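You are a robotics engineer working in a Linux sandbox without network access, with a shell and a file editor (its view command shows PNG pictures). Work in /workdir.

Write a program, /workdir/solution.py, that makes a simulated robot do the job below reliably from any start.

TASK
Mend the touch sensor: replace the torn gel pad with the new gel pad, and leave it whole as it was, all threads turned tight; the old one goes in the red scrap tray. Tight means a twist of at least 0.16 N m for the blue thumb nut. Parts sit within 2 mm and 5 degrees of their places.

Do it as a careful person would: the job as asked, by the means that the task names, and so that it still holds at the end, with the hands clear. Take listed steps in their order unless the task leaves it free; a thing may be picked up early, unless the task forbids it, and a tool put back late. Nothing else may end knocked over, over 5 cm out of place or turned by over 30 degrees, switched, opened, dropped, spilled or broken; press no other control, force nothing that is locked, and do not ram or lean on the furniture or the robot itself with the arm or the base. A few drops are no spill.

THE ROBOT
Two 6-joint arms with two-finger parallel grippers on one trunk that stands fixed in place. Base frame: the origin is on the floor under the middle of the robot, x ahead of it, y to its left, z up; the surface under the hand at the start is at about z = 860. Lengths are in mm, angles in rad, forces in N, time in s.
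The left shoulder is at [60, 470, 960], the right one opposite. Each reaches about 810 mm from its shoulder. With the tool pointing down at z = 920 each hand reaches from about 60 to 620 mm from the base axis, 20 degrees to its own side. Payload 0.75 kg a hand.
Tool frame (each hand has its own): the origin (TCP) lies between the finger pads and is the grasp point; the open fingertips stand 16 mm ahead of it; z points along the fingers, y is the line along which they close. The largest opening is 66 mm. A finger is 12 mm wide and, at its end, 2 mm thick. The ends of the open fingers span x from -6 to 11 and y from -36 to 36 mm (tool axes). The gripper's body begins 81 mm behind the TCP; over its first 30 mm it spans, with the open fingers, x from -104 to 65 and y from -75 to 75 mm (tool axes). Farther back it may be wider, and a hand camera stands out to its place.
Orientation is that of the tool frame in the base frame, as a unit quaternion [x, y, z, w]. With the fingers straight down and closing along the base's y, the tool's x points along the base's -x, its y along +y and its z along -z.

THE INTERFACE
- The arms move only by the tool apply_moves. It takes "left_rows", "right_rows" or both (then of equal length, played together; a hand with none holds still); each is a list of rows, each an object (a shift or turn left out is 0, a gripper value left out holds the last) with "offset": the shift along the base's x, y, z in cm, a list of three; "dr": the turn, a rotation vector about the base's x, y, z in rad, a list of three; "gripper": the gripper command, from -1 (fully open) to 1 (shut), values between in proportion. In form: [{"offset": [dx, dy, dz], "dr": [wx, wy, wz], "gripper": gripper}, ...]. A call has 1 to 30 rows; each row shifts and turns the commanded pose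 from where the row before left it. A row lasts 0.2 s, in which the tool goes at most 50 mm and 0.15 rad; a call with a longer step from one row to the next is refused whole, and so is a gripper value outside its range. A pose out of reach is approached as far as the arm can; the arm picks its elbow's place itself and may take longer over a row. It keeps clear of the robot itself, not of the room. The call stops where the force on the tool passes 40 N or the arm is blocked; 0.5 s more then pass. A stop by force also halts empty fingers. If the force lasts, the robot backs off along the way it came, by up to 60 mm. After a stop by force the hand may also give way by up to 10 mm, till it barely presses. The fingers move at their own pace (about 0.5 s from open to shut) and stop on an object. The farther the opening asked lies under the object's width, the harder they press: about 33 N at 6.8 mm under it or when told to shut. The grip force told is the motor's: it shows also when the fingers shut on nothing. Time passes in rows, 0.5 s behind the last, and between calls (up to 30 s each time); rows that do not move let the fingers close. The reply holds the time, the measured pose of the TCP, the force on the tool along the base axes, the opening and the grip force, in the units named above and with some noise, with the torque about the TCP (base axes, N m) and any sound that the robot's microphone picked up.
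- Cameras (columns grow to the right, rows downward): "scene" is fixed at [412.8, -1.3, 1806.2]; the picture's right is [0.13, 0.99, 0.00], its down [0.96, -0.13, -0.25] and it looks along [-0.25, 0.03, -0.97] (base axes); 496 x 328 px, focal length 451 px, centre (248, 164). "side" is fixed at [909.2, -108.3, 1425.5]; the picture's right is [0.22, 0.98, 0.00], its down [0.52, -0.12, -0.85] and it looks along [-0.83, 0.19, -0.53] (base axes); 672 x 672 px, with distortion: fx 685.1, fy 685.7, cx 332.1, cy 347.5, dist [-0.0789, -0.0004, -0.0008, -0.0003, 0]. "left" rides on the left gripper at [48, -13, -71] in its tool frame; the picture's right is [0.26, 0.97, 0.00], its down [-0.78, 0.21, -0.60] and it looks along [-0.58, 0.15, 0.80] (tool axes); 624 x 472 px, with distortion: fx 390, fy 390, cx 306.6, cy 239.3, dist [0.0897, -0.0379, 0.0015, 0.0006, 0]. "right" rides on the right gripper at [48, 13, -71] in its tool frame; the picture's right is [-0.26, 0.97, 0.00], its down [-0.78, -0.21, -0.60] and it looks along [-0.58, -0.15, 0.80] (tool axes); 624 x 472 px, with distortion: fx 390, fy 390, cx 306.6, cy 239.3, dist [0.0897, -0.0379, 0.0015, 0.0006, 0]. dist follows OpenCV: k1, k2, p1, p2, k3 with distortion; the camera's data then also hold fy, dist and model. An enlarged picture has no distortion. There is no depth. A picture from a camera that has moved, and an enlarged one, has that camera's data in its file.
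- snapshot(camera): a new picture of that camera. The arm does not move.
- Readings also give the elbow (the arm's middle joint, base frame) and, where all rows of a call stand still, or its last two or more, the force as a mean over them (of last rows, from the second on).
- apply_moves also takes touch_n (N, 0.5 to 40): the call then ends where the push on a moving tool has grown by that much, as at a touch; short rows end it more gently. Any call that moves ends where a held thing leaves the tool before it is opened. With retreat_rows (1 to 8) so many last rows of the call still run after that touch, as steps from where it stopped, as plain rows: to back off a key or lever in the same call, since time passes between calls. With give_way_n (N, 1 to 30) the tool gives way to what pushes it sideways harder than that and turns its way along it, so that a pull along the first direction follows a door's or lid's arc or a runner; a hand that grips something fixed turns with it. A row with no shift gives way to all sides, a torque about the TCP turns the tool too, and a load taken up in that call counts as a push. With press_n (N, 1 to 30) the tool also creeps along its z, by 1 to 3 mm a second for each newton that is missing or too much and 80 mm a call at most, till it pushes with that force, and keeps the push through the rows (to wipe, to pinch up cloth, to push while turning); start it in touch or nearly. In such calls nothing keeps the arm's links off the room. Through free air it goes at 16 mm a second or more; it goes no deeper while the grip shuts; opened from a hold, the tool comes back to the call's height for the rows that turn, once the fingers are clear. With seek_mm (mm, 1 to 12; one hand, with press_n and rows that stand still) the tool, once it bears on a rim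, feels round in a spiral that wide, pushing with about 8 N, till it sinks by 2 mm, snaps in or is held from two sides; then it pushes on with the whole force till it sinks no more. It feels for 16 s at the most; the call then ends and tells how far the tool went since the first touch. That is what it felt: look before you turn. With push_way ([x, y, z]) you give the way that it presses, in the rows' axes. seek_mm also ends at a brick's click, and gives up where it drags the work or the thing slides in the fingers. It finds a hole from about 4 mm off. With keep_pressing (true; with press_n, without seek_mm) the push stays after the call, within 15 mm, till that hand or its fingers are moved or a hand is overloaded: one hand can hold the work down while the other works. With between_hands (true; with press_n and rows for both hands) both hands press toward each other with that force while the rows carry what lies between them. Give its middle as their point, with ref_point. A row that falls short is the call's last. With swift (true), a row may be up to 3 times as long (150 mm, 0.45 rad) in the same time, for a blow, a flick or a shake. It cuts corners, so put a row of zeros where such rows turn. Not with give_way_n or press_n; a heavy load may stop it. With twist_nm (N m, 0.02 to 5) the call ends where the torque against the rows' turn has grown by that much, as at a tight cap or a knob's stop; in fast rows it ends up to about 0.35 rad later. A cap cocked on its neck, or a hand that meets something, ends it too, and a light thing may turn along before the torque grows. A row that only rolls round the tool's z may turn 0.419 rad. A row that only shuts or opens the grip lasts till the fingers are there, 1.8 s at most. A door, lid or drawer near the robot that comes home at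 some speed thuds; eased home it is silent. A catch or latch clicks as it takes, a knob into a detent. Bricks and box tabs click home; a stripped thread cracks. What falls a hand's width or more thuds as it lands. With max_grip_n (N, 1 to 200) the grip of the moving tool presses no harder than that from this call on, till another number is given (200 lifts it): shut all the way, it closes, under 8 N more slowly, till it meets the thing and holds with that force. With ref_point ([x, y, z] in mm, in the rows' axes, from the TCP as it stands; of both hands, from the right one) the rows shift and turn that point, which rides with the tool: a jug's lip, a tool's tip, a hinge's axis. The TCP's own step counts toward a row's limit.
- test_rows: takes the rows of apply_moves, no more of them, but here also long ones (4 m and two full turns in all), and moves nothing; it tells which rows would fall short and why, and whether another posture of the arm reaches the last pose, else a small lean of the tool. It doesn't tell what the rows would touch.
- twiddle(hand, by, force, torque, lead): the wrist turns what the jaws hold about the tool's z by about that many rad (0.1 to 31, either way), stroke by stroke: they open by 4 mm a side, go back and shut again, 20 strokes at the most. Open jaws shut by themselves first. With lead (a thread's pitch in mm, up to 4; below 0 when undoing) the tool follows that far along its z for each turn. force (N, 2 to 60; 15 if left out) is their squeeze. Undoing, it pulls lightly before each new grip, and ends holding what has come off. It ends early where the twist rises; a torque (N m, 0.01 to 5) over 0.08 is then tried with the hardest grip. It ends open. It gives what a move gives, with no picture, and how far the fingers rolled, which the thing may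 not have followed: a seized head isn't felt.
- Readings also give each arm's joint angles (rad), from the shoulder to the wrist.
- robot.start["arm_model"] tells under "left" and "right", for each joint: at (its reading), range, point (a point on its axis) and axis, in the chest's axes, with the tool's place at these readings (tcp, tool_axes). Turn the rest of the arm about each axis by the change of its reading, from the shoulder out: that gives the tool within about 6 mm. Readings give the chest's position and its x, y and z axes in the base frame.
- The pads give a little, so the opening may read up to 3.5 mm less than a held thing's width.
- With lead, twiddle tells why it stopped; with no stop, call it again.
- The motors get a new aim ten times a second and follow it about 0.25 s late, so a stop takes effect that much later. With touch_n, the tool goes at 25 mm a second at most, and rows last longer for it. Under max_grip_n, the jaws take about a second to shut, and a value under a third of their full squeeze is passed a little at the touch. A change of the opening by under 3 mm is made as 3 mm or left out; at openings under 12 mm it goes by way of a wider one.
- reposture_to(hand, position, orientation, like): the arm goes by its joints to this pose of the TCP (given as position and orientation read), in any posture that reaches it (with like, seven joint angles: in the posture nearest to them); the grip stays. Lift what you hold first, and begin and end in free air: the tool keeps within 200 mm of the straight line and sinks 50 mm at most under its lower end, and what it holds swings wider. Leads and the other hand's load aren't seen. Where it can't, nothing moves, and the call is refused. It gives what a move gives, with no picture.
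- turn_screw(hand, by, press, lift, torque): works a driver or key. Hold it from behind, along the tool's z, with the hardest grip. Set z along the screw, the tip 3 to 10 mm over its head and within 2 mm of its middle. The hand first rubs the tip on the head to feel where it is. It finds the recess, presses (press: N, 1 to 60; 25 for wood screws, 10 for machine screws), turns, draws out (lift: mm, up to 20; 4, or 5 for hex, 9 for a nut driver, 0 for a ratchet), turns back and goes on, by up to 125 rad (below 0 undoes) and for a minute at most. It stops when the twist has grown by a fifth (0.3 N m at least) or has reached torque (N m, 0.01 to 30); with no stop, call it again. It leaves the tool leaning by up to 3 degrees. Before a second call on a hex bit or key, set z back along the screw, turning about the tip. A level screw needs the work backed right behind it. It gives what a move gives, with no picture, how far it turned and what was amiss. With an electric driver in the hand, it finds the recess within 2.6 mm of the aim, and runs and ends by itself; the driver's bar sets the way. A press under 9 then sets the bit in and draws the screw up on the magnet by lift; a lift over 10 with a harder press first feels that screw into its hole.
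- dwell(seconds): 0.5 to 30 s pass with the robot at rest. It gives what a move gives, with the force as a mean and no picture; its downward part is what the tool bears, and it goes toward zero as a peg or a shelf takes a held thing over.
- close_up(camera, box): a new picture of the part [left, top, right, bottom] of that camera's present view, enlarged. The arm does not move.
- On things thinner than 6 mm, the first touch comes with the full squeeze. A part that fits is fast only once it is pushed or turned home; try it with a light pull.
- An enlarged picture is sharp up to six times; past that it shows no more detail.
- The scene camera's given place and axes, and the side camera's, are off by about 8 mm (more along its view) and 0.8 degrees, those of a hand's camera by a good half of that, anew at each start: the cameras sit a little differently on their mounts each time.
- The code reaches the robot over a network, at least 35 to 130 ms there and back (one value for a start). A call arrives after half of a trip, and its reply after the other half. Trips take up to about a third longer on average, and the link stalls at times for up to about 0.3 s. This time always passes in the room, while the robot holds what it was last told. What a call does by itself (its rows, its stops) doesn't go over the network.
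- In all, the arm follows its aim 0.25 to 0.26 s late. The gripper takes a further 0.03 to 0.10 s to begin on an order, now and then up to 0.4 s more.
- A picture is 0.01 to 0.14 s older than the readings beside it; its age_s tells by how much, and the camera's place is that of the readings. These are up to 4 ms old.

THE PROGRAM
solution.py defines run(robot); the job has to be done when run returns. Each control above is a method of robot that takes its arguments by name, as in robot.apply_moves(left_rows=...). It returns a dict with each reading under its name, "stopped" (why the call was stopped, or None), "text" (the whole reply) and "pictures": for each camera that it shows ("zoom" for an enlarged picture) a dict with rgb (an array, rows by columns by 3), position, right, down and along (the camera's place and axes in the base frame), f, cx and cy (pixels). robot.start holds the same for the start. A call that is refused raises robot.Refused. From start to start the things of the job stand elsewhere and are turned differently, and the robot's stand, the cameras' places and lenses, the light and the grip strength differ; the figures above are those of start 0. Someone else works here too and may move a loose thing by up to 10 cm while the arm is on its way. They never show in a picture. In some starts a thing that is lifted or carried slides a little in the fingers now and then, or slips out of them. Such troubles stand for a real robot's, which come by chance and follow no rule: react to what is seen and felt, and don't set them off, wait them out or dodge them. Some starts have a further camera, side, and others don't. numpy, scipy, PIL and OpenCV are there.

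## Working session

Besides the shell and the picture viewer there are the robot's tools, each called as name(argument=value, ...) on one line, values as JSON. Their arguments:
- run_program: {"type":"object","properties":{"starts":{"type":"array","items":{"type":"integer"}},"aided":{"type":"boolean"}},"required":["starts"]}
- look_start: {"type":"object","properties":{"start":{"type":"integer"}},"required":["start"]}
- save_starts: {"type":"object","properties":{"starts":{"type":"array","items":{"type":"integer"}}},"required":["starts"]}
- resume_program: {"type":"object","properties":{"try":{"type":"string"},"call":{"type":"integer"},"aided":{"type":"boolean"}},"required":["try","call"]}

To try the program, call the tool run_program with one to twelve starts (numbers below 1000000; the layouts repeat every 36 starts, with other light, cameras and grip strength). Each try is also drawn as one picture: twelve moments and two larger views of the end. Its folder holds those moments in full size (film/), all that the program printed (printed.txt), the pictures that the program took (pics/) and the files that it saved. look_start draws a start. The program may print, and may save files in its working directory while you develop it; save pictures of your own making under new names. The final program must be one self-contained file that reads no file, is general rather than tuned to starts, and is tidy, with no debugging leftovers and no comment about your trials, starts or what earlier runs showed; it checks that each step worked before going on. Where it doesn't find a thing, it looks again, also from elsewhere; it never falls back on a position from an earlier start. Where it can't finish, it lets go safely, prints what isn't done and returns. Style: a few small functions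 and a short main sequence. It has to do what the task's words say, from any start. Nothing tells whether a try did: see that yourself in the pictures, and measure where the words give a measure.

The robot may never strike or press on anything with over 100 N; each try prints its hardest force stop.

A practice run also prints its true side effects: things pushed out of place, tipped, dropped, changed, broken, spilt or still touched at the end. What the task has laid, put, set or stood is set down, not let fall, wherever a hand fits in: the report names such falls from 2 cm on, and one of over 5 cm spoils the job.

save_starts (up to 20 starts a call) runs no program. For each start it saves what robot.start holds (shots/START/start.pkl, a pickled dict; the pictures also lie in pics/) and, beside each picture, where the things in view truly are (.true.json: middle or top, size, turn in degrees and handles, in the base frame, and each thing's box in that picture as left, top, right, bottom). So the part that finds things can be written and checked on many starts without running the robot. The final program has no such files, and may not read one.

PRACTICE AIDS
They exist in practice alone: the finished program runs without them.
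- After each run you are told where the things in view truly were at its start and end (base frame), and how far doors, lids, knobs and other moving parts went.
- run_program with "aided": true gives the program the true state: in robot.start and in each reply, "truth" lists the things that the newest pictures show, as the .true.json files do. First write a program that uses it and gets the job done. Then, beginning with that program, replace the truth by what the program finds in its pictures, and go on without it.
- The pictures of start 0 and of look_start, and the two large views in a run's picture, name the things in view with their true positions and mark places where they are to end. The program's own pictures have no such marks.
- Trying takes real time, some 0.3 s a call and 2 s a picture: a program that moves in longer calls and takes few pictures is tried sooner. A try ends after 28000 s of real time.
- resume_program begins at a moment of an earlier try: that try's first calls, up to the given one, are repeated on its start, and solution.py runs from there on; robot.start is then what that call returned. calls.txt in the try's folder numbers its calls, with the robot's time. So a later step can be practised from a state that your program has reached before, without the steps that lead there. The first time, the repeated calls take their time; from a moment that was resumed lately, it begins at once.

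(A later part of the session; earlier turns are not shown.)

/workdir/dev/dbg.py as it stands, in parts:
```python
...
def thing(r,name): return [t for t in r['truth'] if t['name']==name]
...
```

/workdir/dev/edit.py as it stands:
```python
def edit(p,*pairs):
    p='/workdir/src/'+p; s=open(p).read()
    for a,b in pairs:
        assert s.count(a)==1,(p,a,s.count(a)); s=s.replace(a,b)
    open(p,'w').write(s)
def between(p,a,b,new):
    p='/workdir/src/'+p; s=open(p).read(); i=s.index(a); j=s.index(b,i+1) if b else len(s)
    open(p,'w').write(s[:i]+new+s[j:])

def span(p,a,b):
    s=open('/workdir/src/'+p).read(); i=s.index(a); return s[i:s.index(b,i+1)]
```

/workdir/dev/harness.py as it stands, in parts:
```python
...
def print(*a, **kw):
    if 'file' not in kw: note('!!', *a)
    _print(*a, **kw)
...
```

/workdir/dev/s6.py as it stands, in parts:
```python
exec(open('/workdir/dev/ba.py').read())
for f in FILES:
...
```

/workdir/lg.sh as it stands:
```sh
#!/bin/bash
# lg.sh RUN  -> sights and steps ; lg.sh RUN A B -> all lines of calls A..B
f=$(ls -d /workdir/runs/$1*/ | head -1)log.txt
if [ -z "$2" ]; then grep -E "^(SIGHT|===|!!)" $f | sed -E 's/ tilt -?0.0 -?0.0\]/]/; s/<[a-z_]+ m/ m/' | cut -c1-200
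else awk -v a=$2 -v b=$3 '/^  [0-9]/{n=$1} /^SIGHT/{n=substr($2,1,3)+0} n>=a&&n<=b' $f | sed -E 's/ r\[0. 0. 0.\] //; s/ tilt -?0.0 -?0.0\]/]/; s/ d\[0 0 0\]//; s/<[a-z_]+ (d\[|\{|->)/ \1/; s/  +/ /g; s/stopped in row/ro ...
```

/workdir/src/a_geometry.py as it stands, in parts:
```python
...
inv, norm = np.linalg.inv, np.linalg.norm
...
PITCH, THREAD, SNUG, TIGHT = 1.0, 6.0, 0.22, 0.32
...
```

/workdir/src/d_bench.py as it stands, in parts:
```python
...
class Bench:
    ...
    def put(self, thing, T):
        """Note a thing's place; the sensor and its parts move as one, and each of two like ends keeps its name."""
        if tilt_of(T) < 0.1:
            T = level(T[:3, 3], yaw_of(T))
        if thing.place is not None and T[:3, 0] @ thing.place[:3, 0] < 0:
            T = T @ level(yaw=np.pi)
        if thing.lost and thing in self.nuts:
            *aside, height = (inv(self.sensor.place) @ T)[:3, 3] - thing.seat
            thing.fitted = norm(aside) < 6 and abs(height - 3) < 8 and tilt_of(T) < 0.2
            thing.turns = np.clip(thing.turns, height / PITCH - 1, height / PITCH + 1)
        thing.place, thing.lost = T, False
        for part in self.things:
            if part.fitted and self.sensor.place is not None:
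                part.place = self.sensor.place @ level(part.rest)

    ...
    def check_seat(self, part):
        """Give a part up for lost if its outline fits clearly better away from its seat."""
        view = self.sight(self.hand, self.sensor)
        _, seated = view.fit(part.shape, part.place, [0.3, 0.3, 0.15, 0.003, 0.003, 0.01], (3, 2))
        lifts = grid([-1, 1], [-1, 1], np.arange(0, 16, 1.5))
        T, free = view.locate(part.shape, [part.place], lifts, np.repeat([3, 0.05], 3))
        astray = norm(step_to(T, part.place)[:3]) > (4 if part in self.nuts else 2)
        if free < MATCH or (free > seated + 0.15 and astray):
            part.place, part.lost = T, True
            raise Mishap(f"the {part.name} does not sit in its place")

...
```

```bash
cd /workdir && ./lg.sh 040_start304 594 712 170 | sed -E 's/stops so far[^|]*\|?//; s/ z\[[^]]*\]//' | grep -vE "glide|back_off<grip|move<grip|roll<grip|jaws<grip|jaws<shut_on<grip|SIGHT.*grip_nut" | cut -c1-150; ./lg.sh 040_start304 505 540 170 | sed -E 's/stops so far[^|]*\|?//; s/ z\[[^]]*\]//' | grep -E "touch|feel|stroke|seat|shut_on<start|back_off" | cut -c1-150
```

```text
 594 t732 l touch_down<start_nut d[ 0. 0. -24.5]{'touch_n': 5} -> p[315.6 120.3 89.3] q2.13 f[-2. 2.6 -2.9] tz-0.03 w19.7 g32.7 
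 595 t749 l feel_in<start_nut d[0. 0. 0.]{'press_n': 8, 'seek_mm': 3} -> p[313.5 121.3 89.1] q2.12 f[-4.8 3.1 10.4] tz0.00 w19.7 g33.0 the left tool w
 596 t755 l roll<stroke d[ 0. 0. -5.] r[ 1.4 -4.4 -284.8] -> p[314.1 121. 87.4] q-2.83 f[-5. 3.6 15.7] tz-0.01 w19.8 g33.3 
 597 t756 l jaws<shut_on<start_nut{'max_grip_n': 2} -> p[315.1 120.3 81.6] q-2.84 f[-1.7 -0.7 3.9] tz0.03 w20.6 g2.7 
 598 t758 l back_off<start_nut d[ 0. 0. 35.4] -> p[319.2 124.6 103.4] q-2.84 f[ 0.6 -2. -0.9] tz0.03 w13.0 g0.1  row 4 th
 599 t758 l jaws<open_up<let_go{'max_grip_n': 200} -> p[319.4 124.3 103.2] q-2.84 f[ 2.3 -2.8 1.2] tz0.00 w25.9 g0.1 
 600 t760 l open_up<let_go d[-0.7 -1.7 35. ] -> p[318.1 123.5 130.9] q-2.83 f[-0.4 0.6 -2.4] tz-0.01 w25.9 g0.1 
 601 t762 l jaws<open_up -> p[318. 123.4 131.3] q-2.83 f[ 0.4 -0.3 -0.9] tz0.00 w65.9 g0.0 
 602 t763 l roll<travel d[0. 0. 0.] r[-0.2 -2. 99.1] -> p[317.8 123.5 139.7] q-1.10 f[-2.1 3.7 -2.3] tz0.02 w65.9 g0.0 
 603 t764 l move<travel d[48. 5.2 -4.7] r[-3. 0.9 5.6] -> p[367.1 131.7 134. ] q-1.11 f[-3.5 3.7 -1.1] tz-0.01 w65.9 g0.1 
SIGHT 604_sensor look_over<start_nut<screw_on m [0.73] [354.0 98.8 3.6 yaw 152.3] moved [-2.7 -6.7 0.8] skew [ 0.3 0.1 -0. ]
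SIGHT 605_sensor check_seat<check_seat<start_nut m [0.77] [353.8 98.9 3.8 yaw 152.3] moved [-0.1 0.1 0.2] skew [ 0.3 0.1 -0. ]
SIGHT 605_seat nut m 0.36 0.94 off [ 0.1 -1.5 0.3] tilt [0.3 0.1]
 606 t766 l move<travel d[ -1.7 -10.7 1. ] r[ 1.5 -0.7 -6.3] -> p[365.2 118.8 134.6] q-1.19 f[-2.9 3.7 -1.7] tz0.00 w65.9 g0.1 
SIGHT 607_sensor look_over<pull_near<screw_on m [0.77] [353.1 98.7 3.4 yaw 152.3] moved [-0.7 -0.2 -0.4] skew [ 0.5 0.1 -0. ]
 619 t781 l roll<stroke d[0. 0. 0.] r[ -1.4 -1.9 -288. ] {'twist_nm': 0.22} -> p[315.5 123.1 86.7] q-2.49 f[ 3.8 -4. 1.6] tz0.02 w19.8 g33.2 
 633 t798 l roll<stroke d[0. 0. 0.] r[ -1.5 -8.2 -287.1] {'twist_nm': 0.22} -> p[315.8 122.9 84.9] q-2.50 f[ 1.9 -1.7 7.8] tz-0.03 w19.8 g32.8 
 646 t814 l roll<stroke d[0. 0. 0.] r[ -1.2 -9. -287.1] {'twist_nm': 0.22} -> p[314.8 123.6 85.2] q-2.49 f[ 3.2 -2.9 8.8] tz0.02 w21.1 g32.8 
 659 t830 l roll<stroke d[0. 0. 0.] r[ -1.2 -8.7 -287.3] {'twist_nm': 0.22} -> p[315. 123.6 84.1] q-2.50 f[1.2 0.3 7.7] tz0.02 w19.8 g33.1 
 672 t846 l roll<stroke d[0. 0. 0.] r[ -1.7 -8.5 -287. ] {'twist_nm': 0.22} -> p[316.1 122.9 82.1] q-2.49 f[ 4.6 -3.3 7.6] tz-0.01 w19.8 g32.7 
 685 t862 l roll<stroke d[0. 0. 0.] r[ -1.5 -8.3 -286.8] {'twist_nm': 0.22} -> p[315. 123.6 81.7] q-2.49 f[ 1.1 -1.1 7.6] tz-0.01 w21.1 g33.0 
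 697 t877 l roll<stroke d[0. 0. 0.] r[ -0.7 -4.6 -159.9] {'twist_nm': 0.22} -> p[312.5 125.9 82.8] q-0.27 f[-1.1 1.9 4.8] tz0.01 w19.8 g33.4 
 711 t890 l roll<stroke d[0. 0. 0.] r[ 0. -0.3 -11.5] -> p[388.8 81.6 81.3] q1.10 f[-4. 5.4 0.5] tz0.03 w19.8 g32.6 
 712 t892 l roll<stroke d[0. 0. 0.] r[ 0. -0.3 -10.9] -> p[388.8 81.5 81.2] q0.91 f[-4.5 5.7 0.8] tz0.06 w19.8 g33.1 
 515 t634 l touch_down<start_nut d[ 0. 0. -23.]{'touch_n': 5} -> p[392.5 86.2 87.9] q2.07 f[-1.1 0.6 0.2] tz0.01 w21.1 g33.4 row 3 the force on the to
 516 t636 l touch_down<start_nut d[ 0. 0. -22.3]{'touch_n': 5} -> p[392.5 86.2 87.9] q2.07 f[-0.6 1.3 -0.2] tz-0.01 w21.1 g33.2 row 3 the force on the
 517 t646 l feel_in<start_nut d[0. 0. 0.]{'press_n': 8, 'seek_mm': 3} -> p[394.7 85.7 85.7] q2.07 f[ 2.8 -3.2 1.7] tz0.01 w21.4 g33.0 the left tool we
 518 t651 l roll<stroke d[ 0. 0. -5.] r[ 13.5 -3.7 -281.4] -> p[395.3 85.5 84.9] q-2.83 f[ 2.1 -2.7 8.9] tz0.03 w21.4 g33.2 
 519 t653 l jaws<shut_on<start_nut{'max_grip_n': 2} -> p[395.3 85.6 84.4] q-2.83 f[-1.9 3.4 -0.1] tz0.02 w22.4 g4.1 
 520 t654 l back_off<start_nut d[ 0. 0. 26.2] -> p[394.2 85.4 104.6] q-2.84 f[-2.2 1.6 -0.7] tz0.00 w14.7 g0.0 row 3 the held thing left the tool; the
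SIGHT 527_sensor check_seat<check_seat<start_nut m [0.78] [356.9 102.3 2.6 yaw 158.7] moved [-0. -0.1 0. ] skew [ 0.4 1.5 -0. ]
SIGHT 527_seat nut m 0.17 1.0 off [-1.1 -0.3 3.6] tilt [-1. -0.2]
```

```bash
cd /workdir && cat > /tmp/e.py <<'EOF'
import sys; sys.path.insert(0,'/workdir/dev')
from edit import *
edit('d_bench.py',
('''            thing.turns = np.clip(thing.turns, height / PITCH - 1, height / PITCH + 1)
''','''            thing.turns = np.clip(thing.turns, height / PITCH - 1, height / PITCH + 1) if thing.fitted else THREAD
'''))
EOF
python3 /tmp/e.py; ./sg.sh 040_start293 | grep -E -B3 -A5 "^!! Trouble" | cut -c1-170; echo;  ./sg.sh 040_start298 | grep -E -B2 -A4 "^!! Trouble" | cut -c1-170
```

```text
357_sensor offer<fit m [0.68, 0.71] [417.6 198.5 -1.5 yaw 22.6] moved [0.1 0.2 -0.1] sk[2. -0.7] grip [1.2 -0. 26.3] tilt [-0.3 -1.3]
369_sensor check_seat<check_seat m [0.73] [418.0 198.1 -1.5 yaw 22.6] moved [0.4 -0.3] sk[2. -1. -0.]
369_seat new pad m 0.49 0.7 off [0.7 -0.2 1.9] tilt [0.6 0.1]
!! Trouble: the new pad does not sit in its place
375_new_pad look<hunt m [0.98, 0.35, 0.33, 0.36, 0.28, 0.36, 0.5, 0.55, 0.43, 0.46, 0.52, 0.44, 0.98, 0.87, 0.97, 0.98] [419.1 199.6 50.1 yaw 22.5] moved [0.4 1.4 -0.2] s
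!! cpu 17.1 before jaws<rr<take
378_new_pad look<rr m [0.98] [418.9 199.6 50.2 yaw 22.5] moved [-0.2 -0. 0.1] sk[2. -1.]
383_new_pad rr<take m [0.9] [417.0 200.1 50.5 yaw 22.6] moved [-1.9 0.5 0.3] sk[2. -1.]
394_sensor look<offer m [0.76, 0.96] [418.0 199.4 -1.2 yaw 22.3] moved [0. 1.3 0.4] sk[1.8 -1.] grip [-2.4 -0.2 26.9] tilt [1. 1.2]
--
523_sensor look<offer m [0.99, 0.78] [415.5 197.1 0.0 yaw 24.1] moved [-0.9 0.6 0.9] sk[1.2 -1.3] grip [-1.2 0.1 19.8] tilt [1.6 0.3]
527_sensor offer<start_nut m [0.94, 0.79] [414.3 196.2 0.7 yaw 23.6] moved [-1.1 -0.8 0.7] sk[1.5 -1.1] grip [-1.1 0.1 19.8] tilt [0.8 0.8]
532_sensor offer<start_nut m [0.99, 0.75] [414.6 196.3 0.7 yaw 23.7] moved [0.3 0.1] sk[1.5 -1.1 0. ] grip [-1. 0.1 19.7] tilt [0.6 0.9]
!! Trouble: the left hand stopped in row 1 (left hand): the held thing left the tool; the commanded pose is now the measured one
546_sensor look<offer m [0.39] [414.6 196.3 0.7 yaw 23.7] moved [0. 0.] sk[1.5 -1.1 0. ] grip [-1. 0.1 19.7] tilt [0.6 0.9]
!! Trouble: the nut is not seen in the fingers
558_nut set_down<park m [0.91, 0.89, 0.36, 0.34, 0.39, 0.63, 0.9, 0.09] [445.0 326.9 -1.5 yaw -12.8] moved [0.8 -4. 1.3] sk[1.5 -1.1]
!! cpu 3.6 before recover<attempt<run
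564_nut look<rr m [0.85] [445.2 322.9 -3.9 yaw -8.4] moved [0.2 -4. -2.4] sk[1.5 -1.1]
569_nut rr<take m [0.94] [445.0 327.0 -1.9 yaw -12.5] moved [-0.2 4.2 2. ] sk[1.5 -1.1]
580_sensor look<offer m [0.92, 0.79] [416.0 197.9 0.0 yaw 24.4] moved [1.3 1.6 -0.7] sk[1.6 -1.1] grip [-1.5 0.2 19.4] tilt [1.5 -0.1]

246_sensor look<rr m [0.92] [301.9 33.7 -0.4 yaw 58.8] moved [3.2 -0.5 -1.2] sk[1.8 -1.4]
251_sensor rr<take m [0.97] [301.1 33.6 -0.0 yaw 58.8] moved [-0.8 -0.1 0.4] sk[1.8 -0.9]
!! Trouble: the left hand stopped in row 5 (left hand): the held thing left the tool; the commanded pose is now the measured one
271_bezel look<hunt m [0.19, 0.83, 0.85, 0.86] [396.0 255.3 -0.4 yaw -33.5] moved [-1.5 0.2 -0.4] sk[1.8 -0.9]
=== STEP 4 put the torn pad in the tray (call 271)
!! cpu 4.3 before jaws<rr<take
275_sensor look<rr m [0.93] [300.5 34.9 -0.1 yaw 58.8] moved [-0.6 1.3 -0.1] sk[1.5 -0.8]
--
429_sensor check_seat<check_seat m [0.77] [298.5 36.8 1.0 yaw 59.1] moved [-0.5 1.5 1.7] sk[1.5 -0.8]
429_seat bezel m 0.69 0.93 off [1.4 0.6 -1.7] tilt [-0.3 0.1]
!! Trouble: the bezel does not sit in its place
435_bezel look<hunt m [0.97, 0.48, 0.97, 0.43] [300.3 36.9 65.7 yaw 59.0] moved [1.6 -1.5 0.4] sk[1.5 -0.8]
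!! cpu 3.7 before jaws<rr<take
438_bezel look<rr m [0.96] [299.8 36.6 65.8 yaw 58.9] moved [-0.5 -0.3 0.1] sk[1.5 -0.8]
443_bezel rr<take m [0.91] [299.5 35.3 65.6 yaw 59.3] moved [-0.3 -1.3 -0.3] sk[1.5 -0.8]
```

```bash
cd /workdir && python3 - <<'EOF'
import glob,re,numpy as np
rows=[]
for f in sorted(glob.glob('runs/02[6-9]_*/log.txt')+glob.glob('runs/0[34]*_*/log.txt')):
    for l in open(f):
        m=re.match(r'SIGHT (\d+)_seat (.*) m ([\d.]+) ([\d.]+) off \[(.*?)\] tilt \[(.*?)\]',l)
        if m: rows.append((f.split('/')[1],m[1],m[2],float(m[3]),float(m[4]),np.array(m[5].split(),float),np.array(m[6].split(),float)))
import collections
print(collections.Counter(r[2] for r in rows))
for r in rows:
    d=np.linalg.norm(r[5]); t=np.linalg.norm(r[6])
    if (r[2]!='nut' and (d>1.6 or t>2.5 or r[4]<0.6)) or (r[2]=='nut' and (d>3.3 or r[4]<0.65)): print(*r[:5],r[5],round(d,1),round(t,1))
EOF
./lg.sh 040_start293 533 547 200 | sed -E 's/ z\[[^]]*\]//' | cut -c1-190
```

```text
Counter({'nut': 304, 'new pad': 84, 'bezel': 80})
027_start73 331 new pad 0.71 0.77 [-0.3 -0.3  1.9] 1.9 1.6
028_start119 739 nut 0.39 0.64 [ 0.4  0.2 -0.2] 0.5 0.7
028_start131 400 new pad 0.5 0.78 [0.2 0.4 6.3] 6.3 4.6
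033_start152 448 new pad 0.59 0.77 [ 0.7 -0.   1. ] 1.2 3.0
034_start144 449 new pad 0.81 0.92 [ 0.6 -0.1  1.5] 1.6 3.2
037_start183 471 nut 0.25 0.95 [0.7 0.6 5.9] 6.0 0.4
037_start188 375 new pad 0.76 0.89 [ 0.7 -0.2  1.4] 1.6 3.4
038_start222 397 new pad 0.7 0.88 [-0.4 -0.1  0.8] 0.9 2.9
039_start258 395 new pad 0.84 0.96 [-0.7  0.3  0.2] 0.8 2.6
040_start289 331 new pad 0.71 0.82 [ 0.6 -0.2  1.6] 1.7 3.6
040_start289 422 nut 0.64 0.64 [-0.2 -0.1 -0.4] 0.5 0.2
040_start293 369 new pad 0.49 0.7 [ 0.7 -0.2  1.9] 2.0 0.6
040_start293 502 nut 0.39 0.62 [0.5 1.7 2.2] 2.8 1.5
040_start298 429 bezel 0.69 0.93 [ 1.4  0.6 -1.7] 2.3 0.3
040_start300 341 new pad 0.84 0.9 [ 0.4 -0.9  1.3] 1.6 3.2
040_start304 527 nut 0.17 1.0 [-1.1 -0.3  3.6] 3.8 1.0
 533 t724 l offer<start_nut d[0. 0. 0.] -> p[453.7 212.7 98.7] q2.54 f[ 1.5 -1.1 1.3] tz-0.02 w19.8 g33.4 
 534 t724 l glide<offer d[ 0.6 0.4 -4.6] -> p[454.1 212.6 96.1] q2.54 f[ 1.1 -2. 1.9] tz0.02 w19.8 g32.9 
 535 t725 l glide<offer d[ 0.3 0.5 -4. ] -> p[454.4 212.6 92.6] q2.54 f[ 0.7 -1.3 1.1] tz-0.03 w19.8 g33.3 
 536 t726 l glide<offer d[ 0.1 0.5 -2.6] -> p[454.2 213.3 90.5] q2.54 f[ 0. -1.2 1.1] tz-0.01 w19.8 g33.4 
 537 t728 l touch_down<start_nut d[ 0. 0. -24.]{'touch_n': 5} -> p[452. 214.2 83.6] q2.53 f[-4.8 2.4 -1. ] tz-0.03 w19.8 g33.0 row 5 the force on the tool changed by as much as was asked;
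 538 t745 l feel_in<start_nut d[0. 0. 0.]{'press_n': 8, 'seek_mm': 3} -> p[455.4 212.8 81.5] q2.52 f[-5.5 1.3 9.6] tz-0.06 w19.8 g33.0 the left tool went since the first touch: [1.6, -0.4
 539 t751 l roll<stroke d[ 0. 0. -5.] r[ -7.2 -9.8 -307.4] -> p[454.3 209.8 77.2] q-2.83 f[-4.3 0.4 12.2] tz0.01 w19.8 g32.7 
 540 t752 l jaws<shut_on<start_nut{'max_grip_n': 2} -> p[456.6 211.3 73.3] q-2.84 f[-2.2 0.6 1.3] tz0.00 w18.8 g12.4 row 1 the held thing left the tool; the commanded pose is now the meas
!! Trouble: the left hand row 1 the held thing left the tool; the commanded pose is now the measured one
 542 t755 l move<rise d[ 0. 0. 57.6] -> p[456.6 210.8 119.7] q-2.84 f[ 0.8 -0.1 -2.4] tz0.00 w19.1 g4.1 
 544 t758 l roll<travel d[0. 0. 0.] r[ 1.5 6. 128.3] -> p[456.8 211.8 132.7] q-0.59 f[-5. 3.3 -3. ] tz-0.03 w19.1 g4.2 
 545 t759 l move<travel d[-20.2 21.5 2.3] r[ 1.9 1.1 -0.5] -> p[439. 229.7 128.2] q-0.60 f[ 4.1 -2.6 -0.2] tz-0.01 w19.1 g4.9 
SIGHT 546_sensor look_over<offer<start_nut m [0.39] [414.6 196.3 0.7 yaw 23.7] moved [0. 0. 0.] skew [ 1.5 -1.1 0. ] grip [-1. 0.1 19.7] tilt [0.6 0.9]
!! Trouble: the nut is not seen in the fingers
```

```bash
cd /workdir && cat > /tmp/e.py <<'EOF'
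import sys; sys.path.insert(0,'/workdir/dev')
from edit import *
edit('d_bench.py',('(4 if part in self.nuts else 2)','(4 if part in self.nuts else 2.8)'))
EOF
python3 /tmp/e.py && cp -r src src_041 && ./build.sh final && grep -nE "open\(|pickle|imwrite|truth|RESUME|print\(" solution.py; grep -n "#" solution.py | grep -v -- "-----" | cut -c1-170
```

```text
1238 solution.py
1203:            print("Trouble:", trouble)
1238:    print("Not done: " + "; ".join(step[0] for step in steps) if steps else "The sensor is mended.")
195:TIPS = [(np.pi / 2, 0, 0), (0, np.pi / 2, 0), (0, 2, 0), (np.pi, 0, 0)]  # how a small part lies if it tips over
197:# Lowest and highest hue, saturation and value; the hue is OpenCV's, plus 20 so that red does not wrap.
475:            sag = 2 * max(0, -miss @ self.outward(goal[:3, 3])[:, 0])  # an inward step makes the arm sink
555:    # Where round its last place a thing is sought, how much its pose may give, the edges' spans, and the fits tried.
675:            if hand.held in self.nuts:  # from afar, a nut looks much the same either way up
687:        if thing is self.tray and any(hand.held for hand in self.hands):  # too little of it shows to tell a tilt
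706:                    yield T, match + 0.1  # something does hide the pocket's rim
724:        if thing is self.sensor and apart(T, thing.place) < 25:  # a longer way is not the robot's doing
745:        if hand.mount is None and thing.seat:  # only a large thing shows a hand's skew
756:            thing.lost = bool(thing.seat)  # a part seen from afar may be something else
879:    thing, slack = hand.held, 12 + 8 * len(bench.blocked)  # blocked time and again, it hangs lower than is known
957:    peek = -32 * np.sign(hand.told_mount[1, 3]) * (part is bench.bezel)  # right under the bezel, little is to be seen
997:    nut.lost = True  # till the fingers find it
1076:            if hand.opening < 18.8:  # the nut is working its way out of the fingers
1190:            if thing in bench.nuts:  # it may be on its stud, and have dragged the sensor along
```

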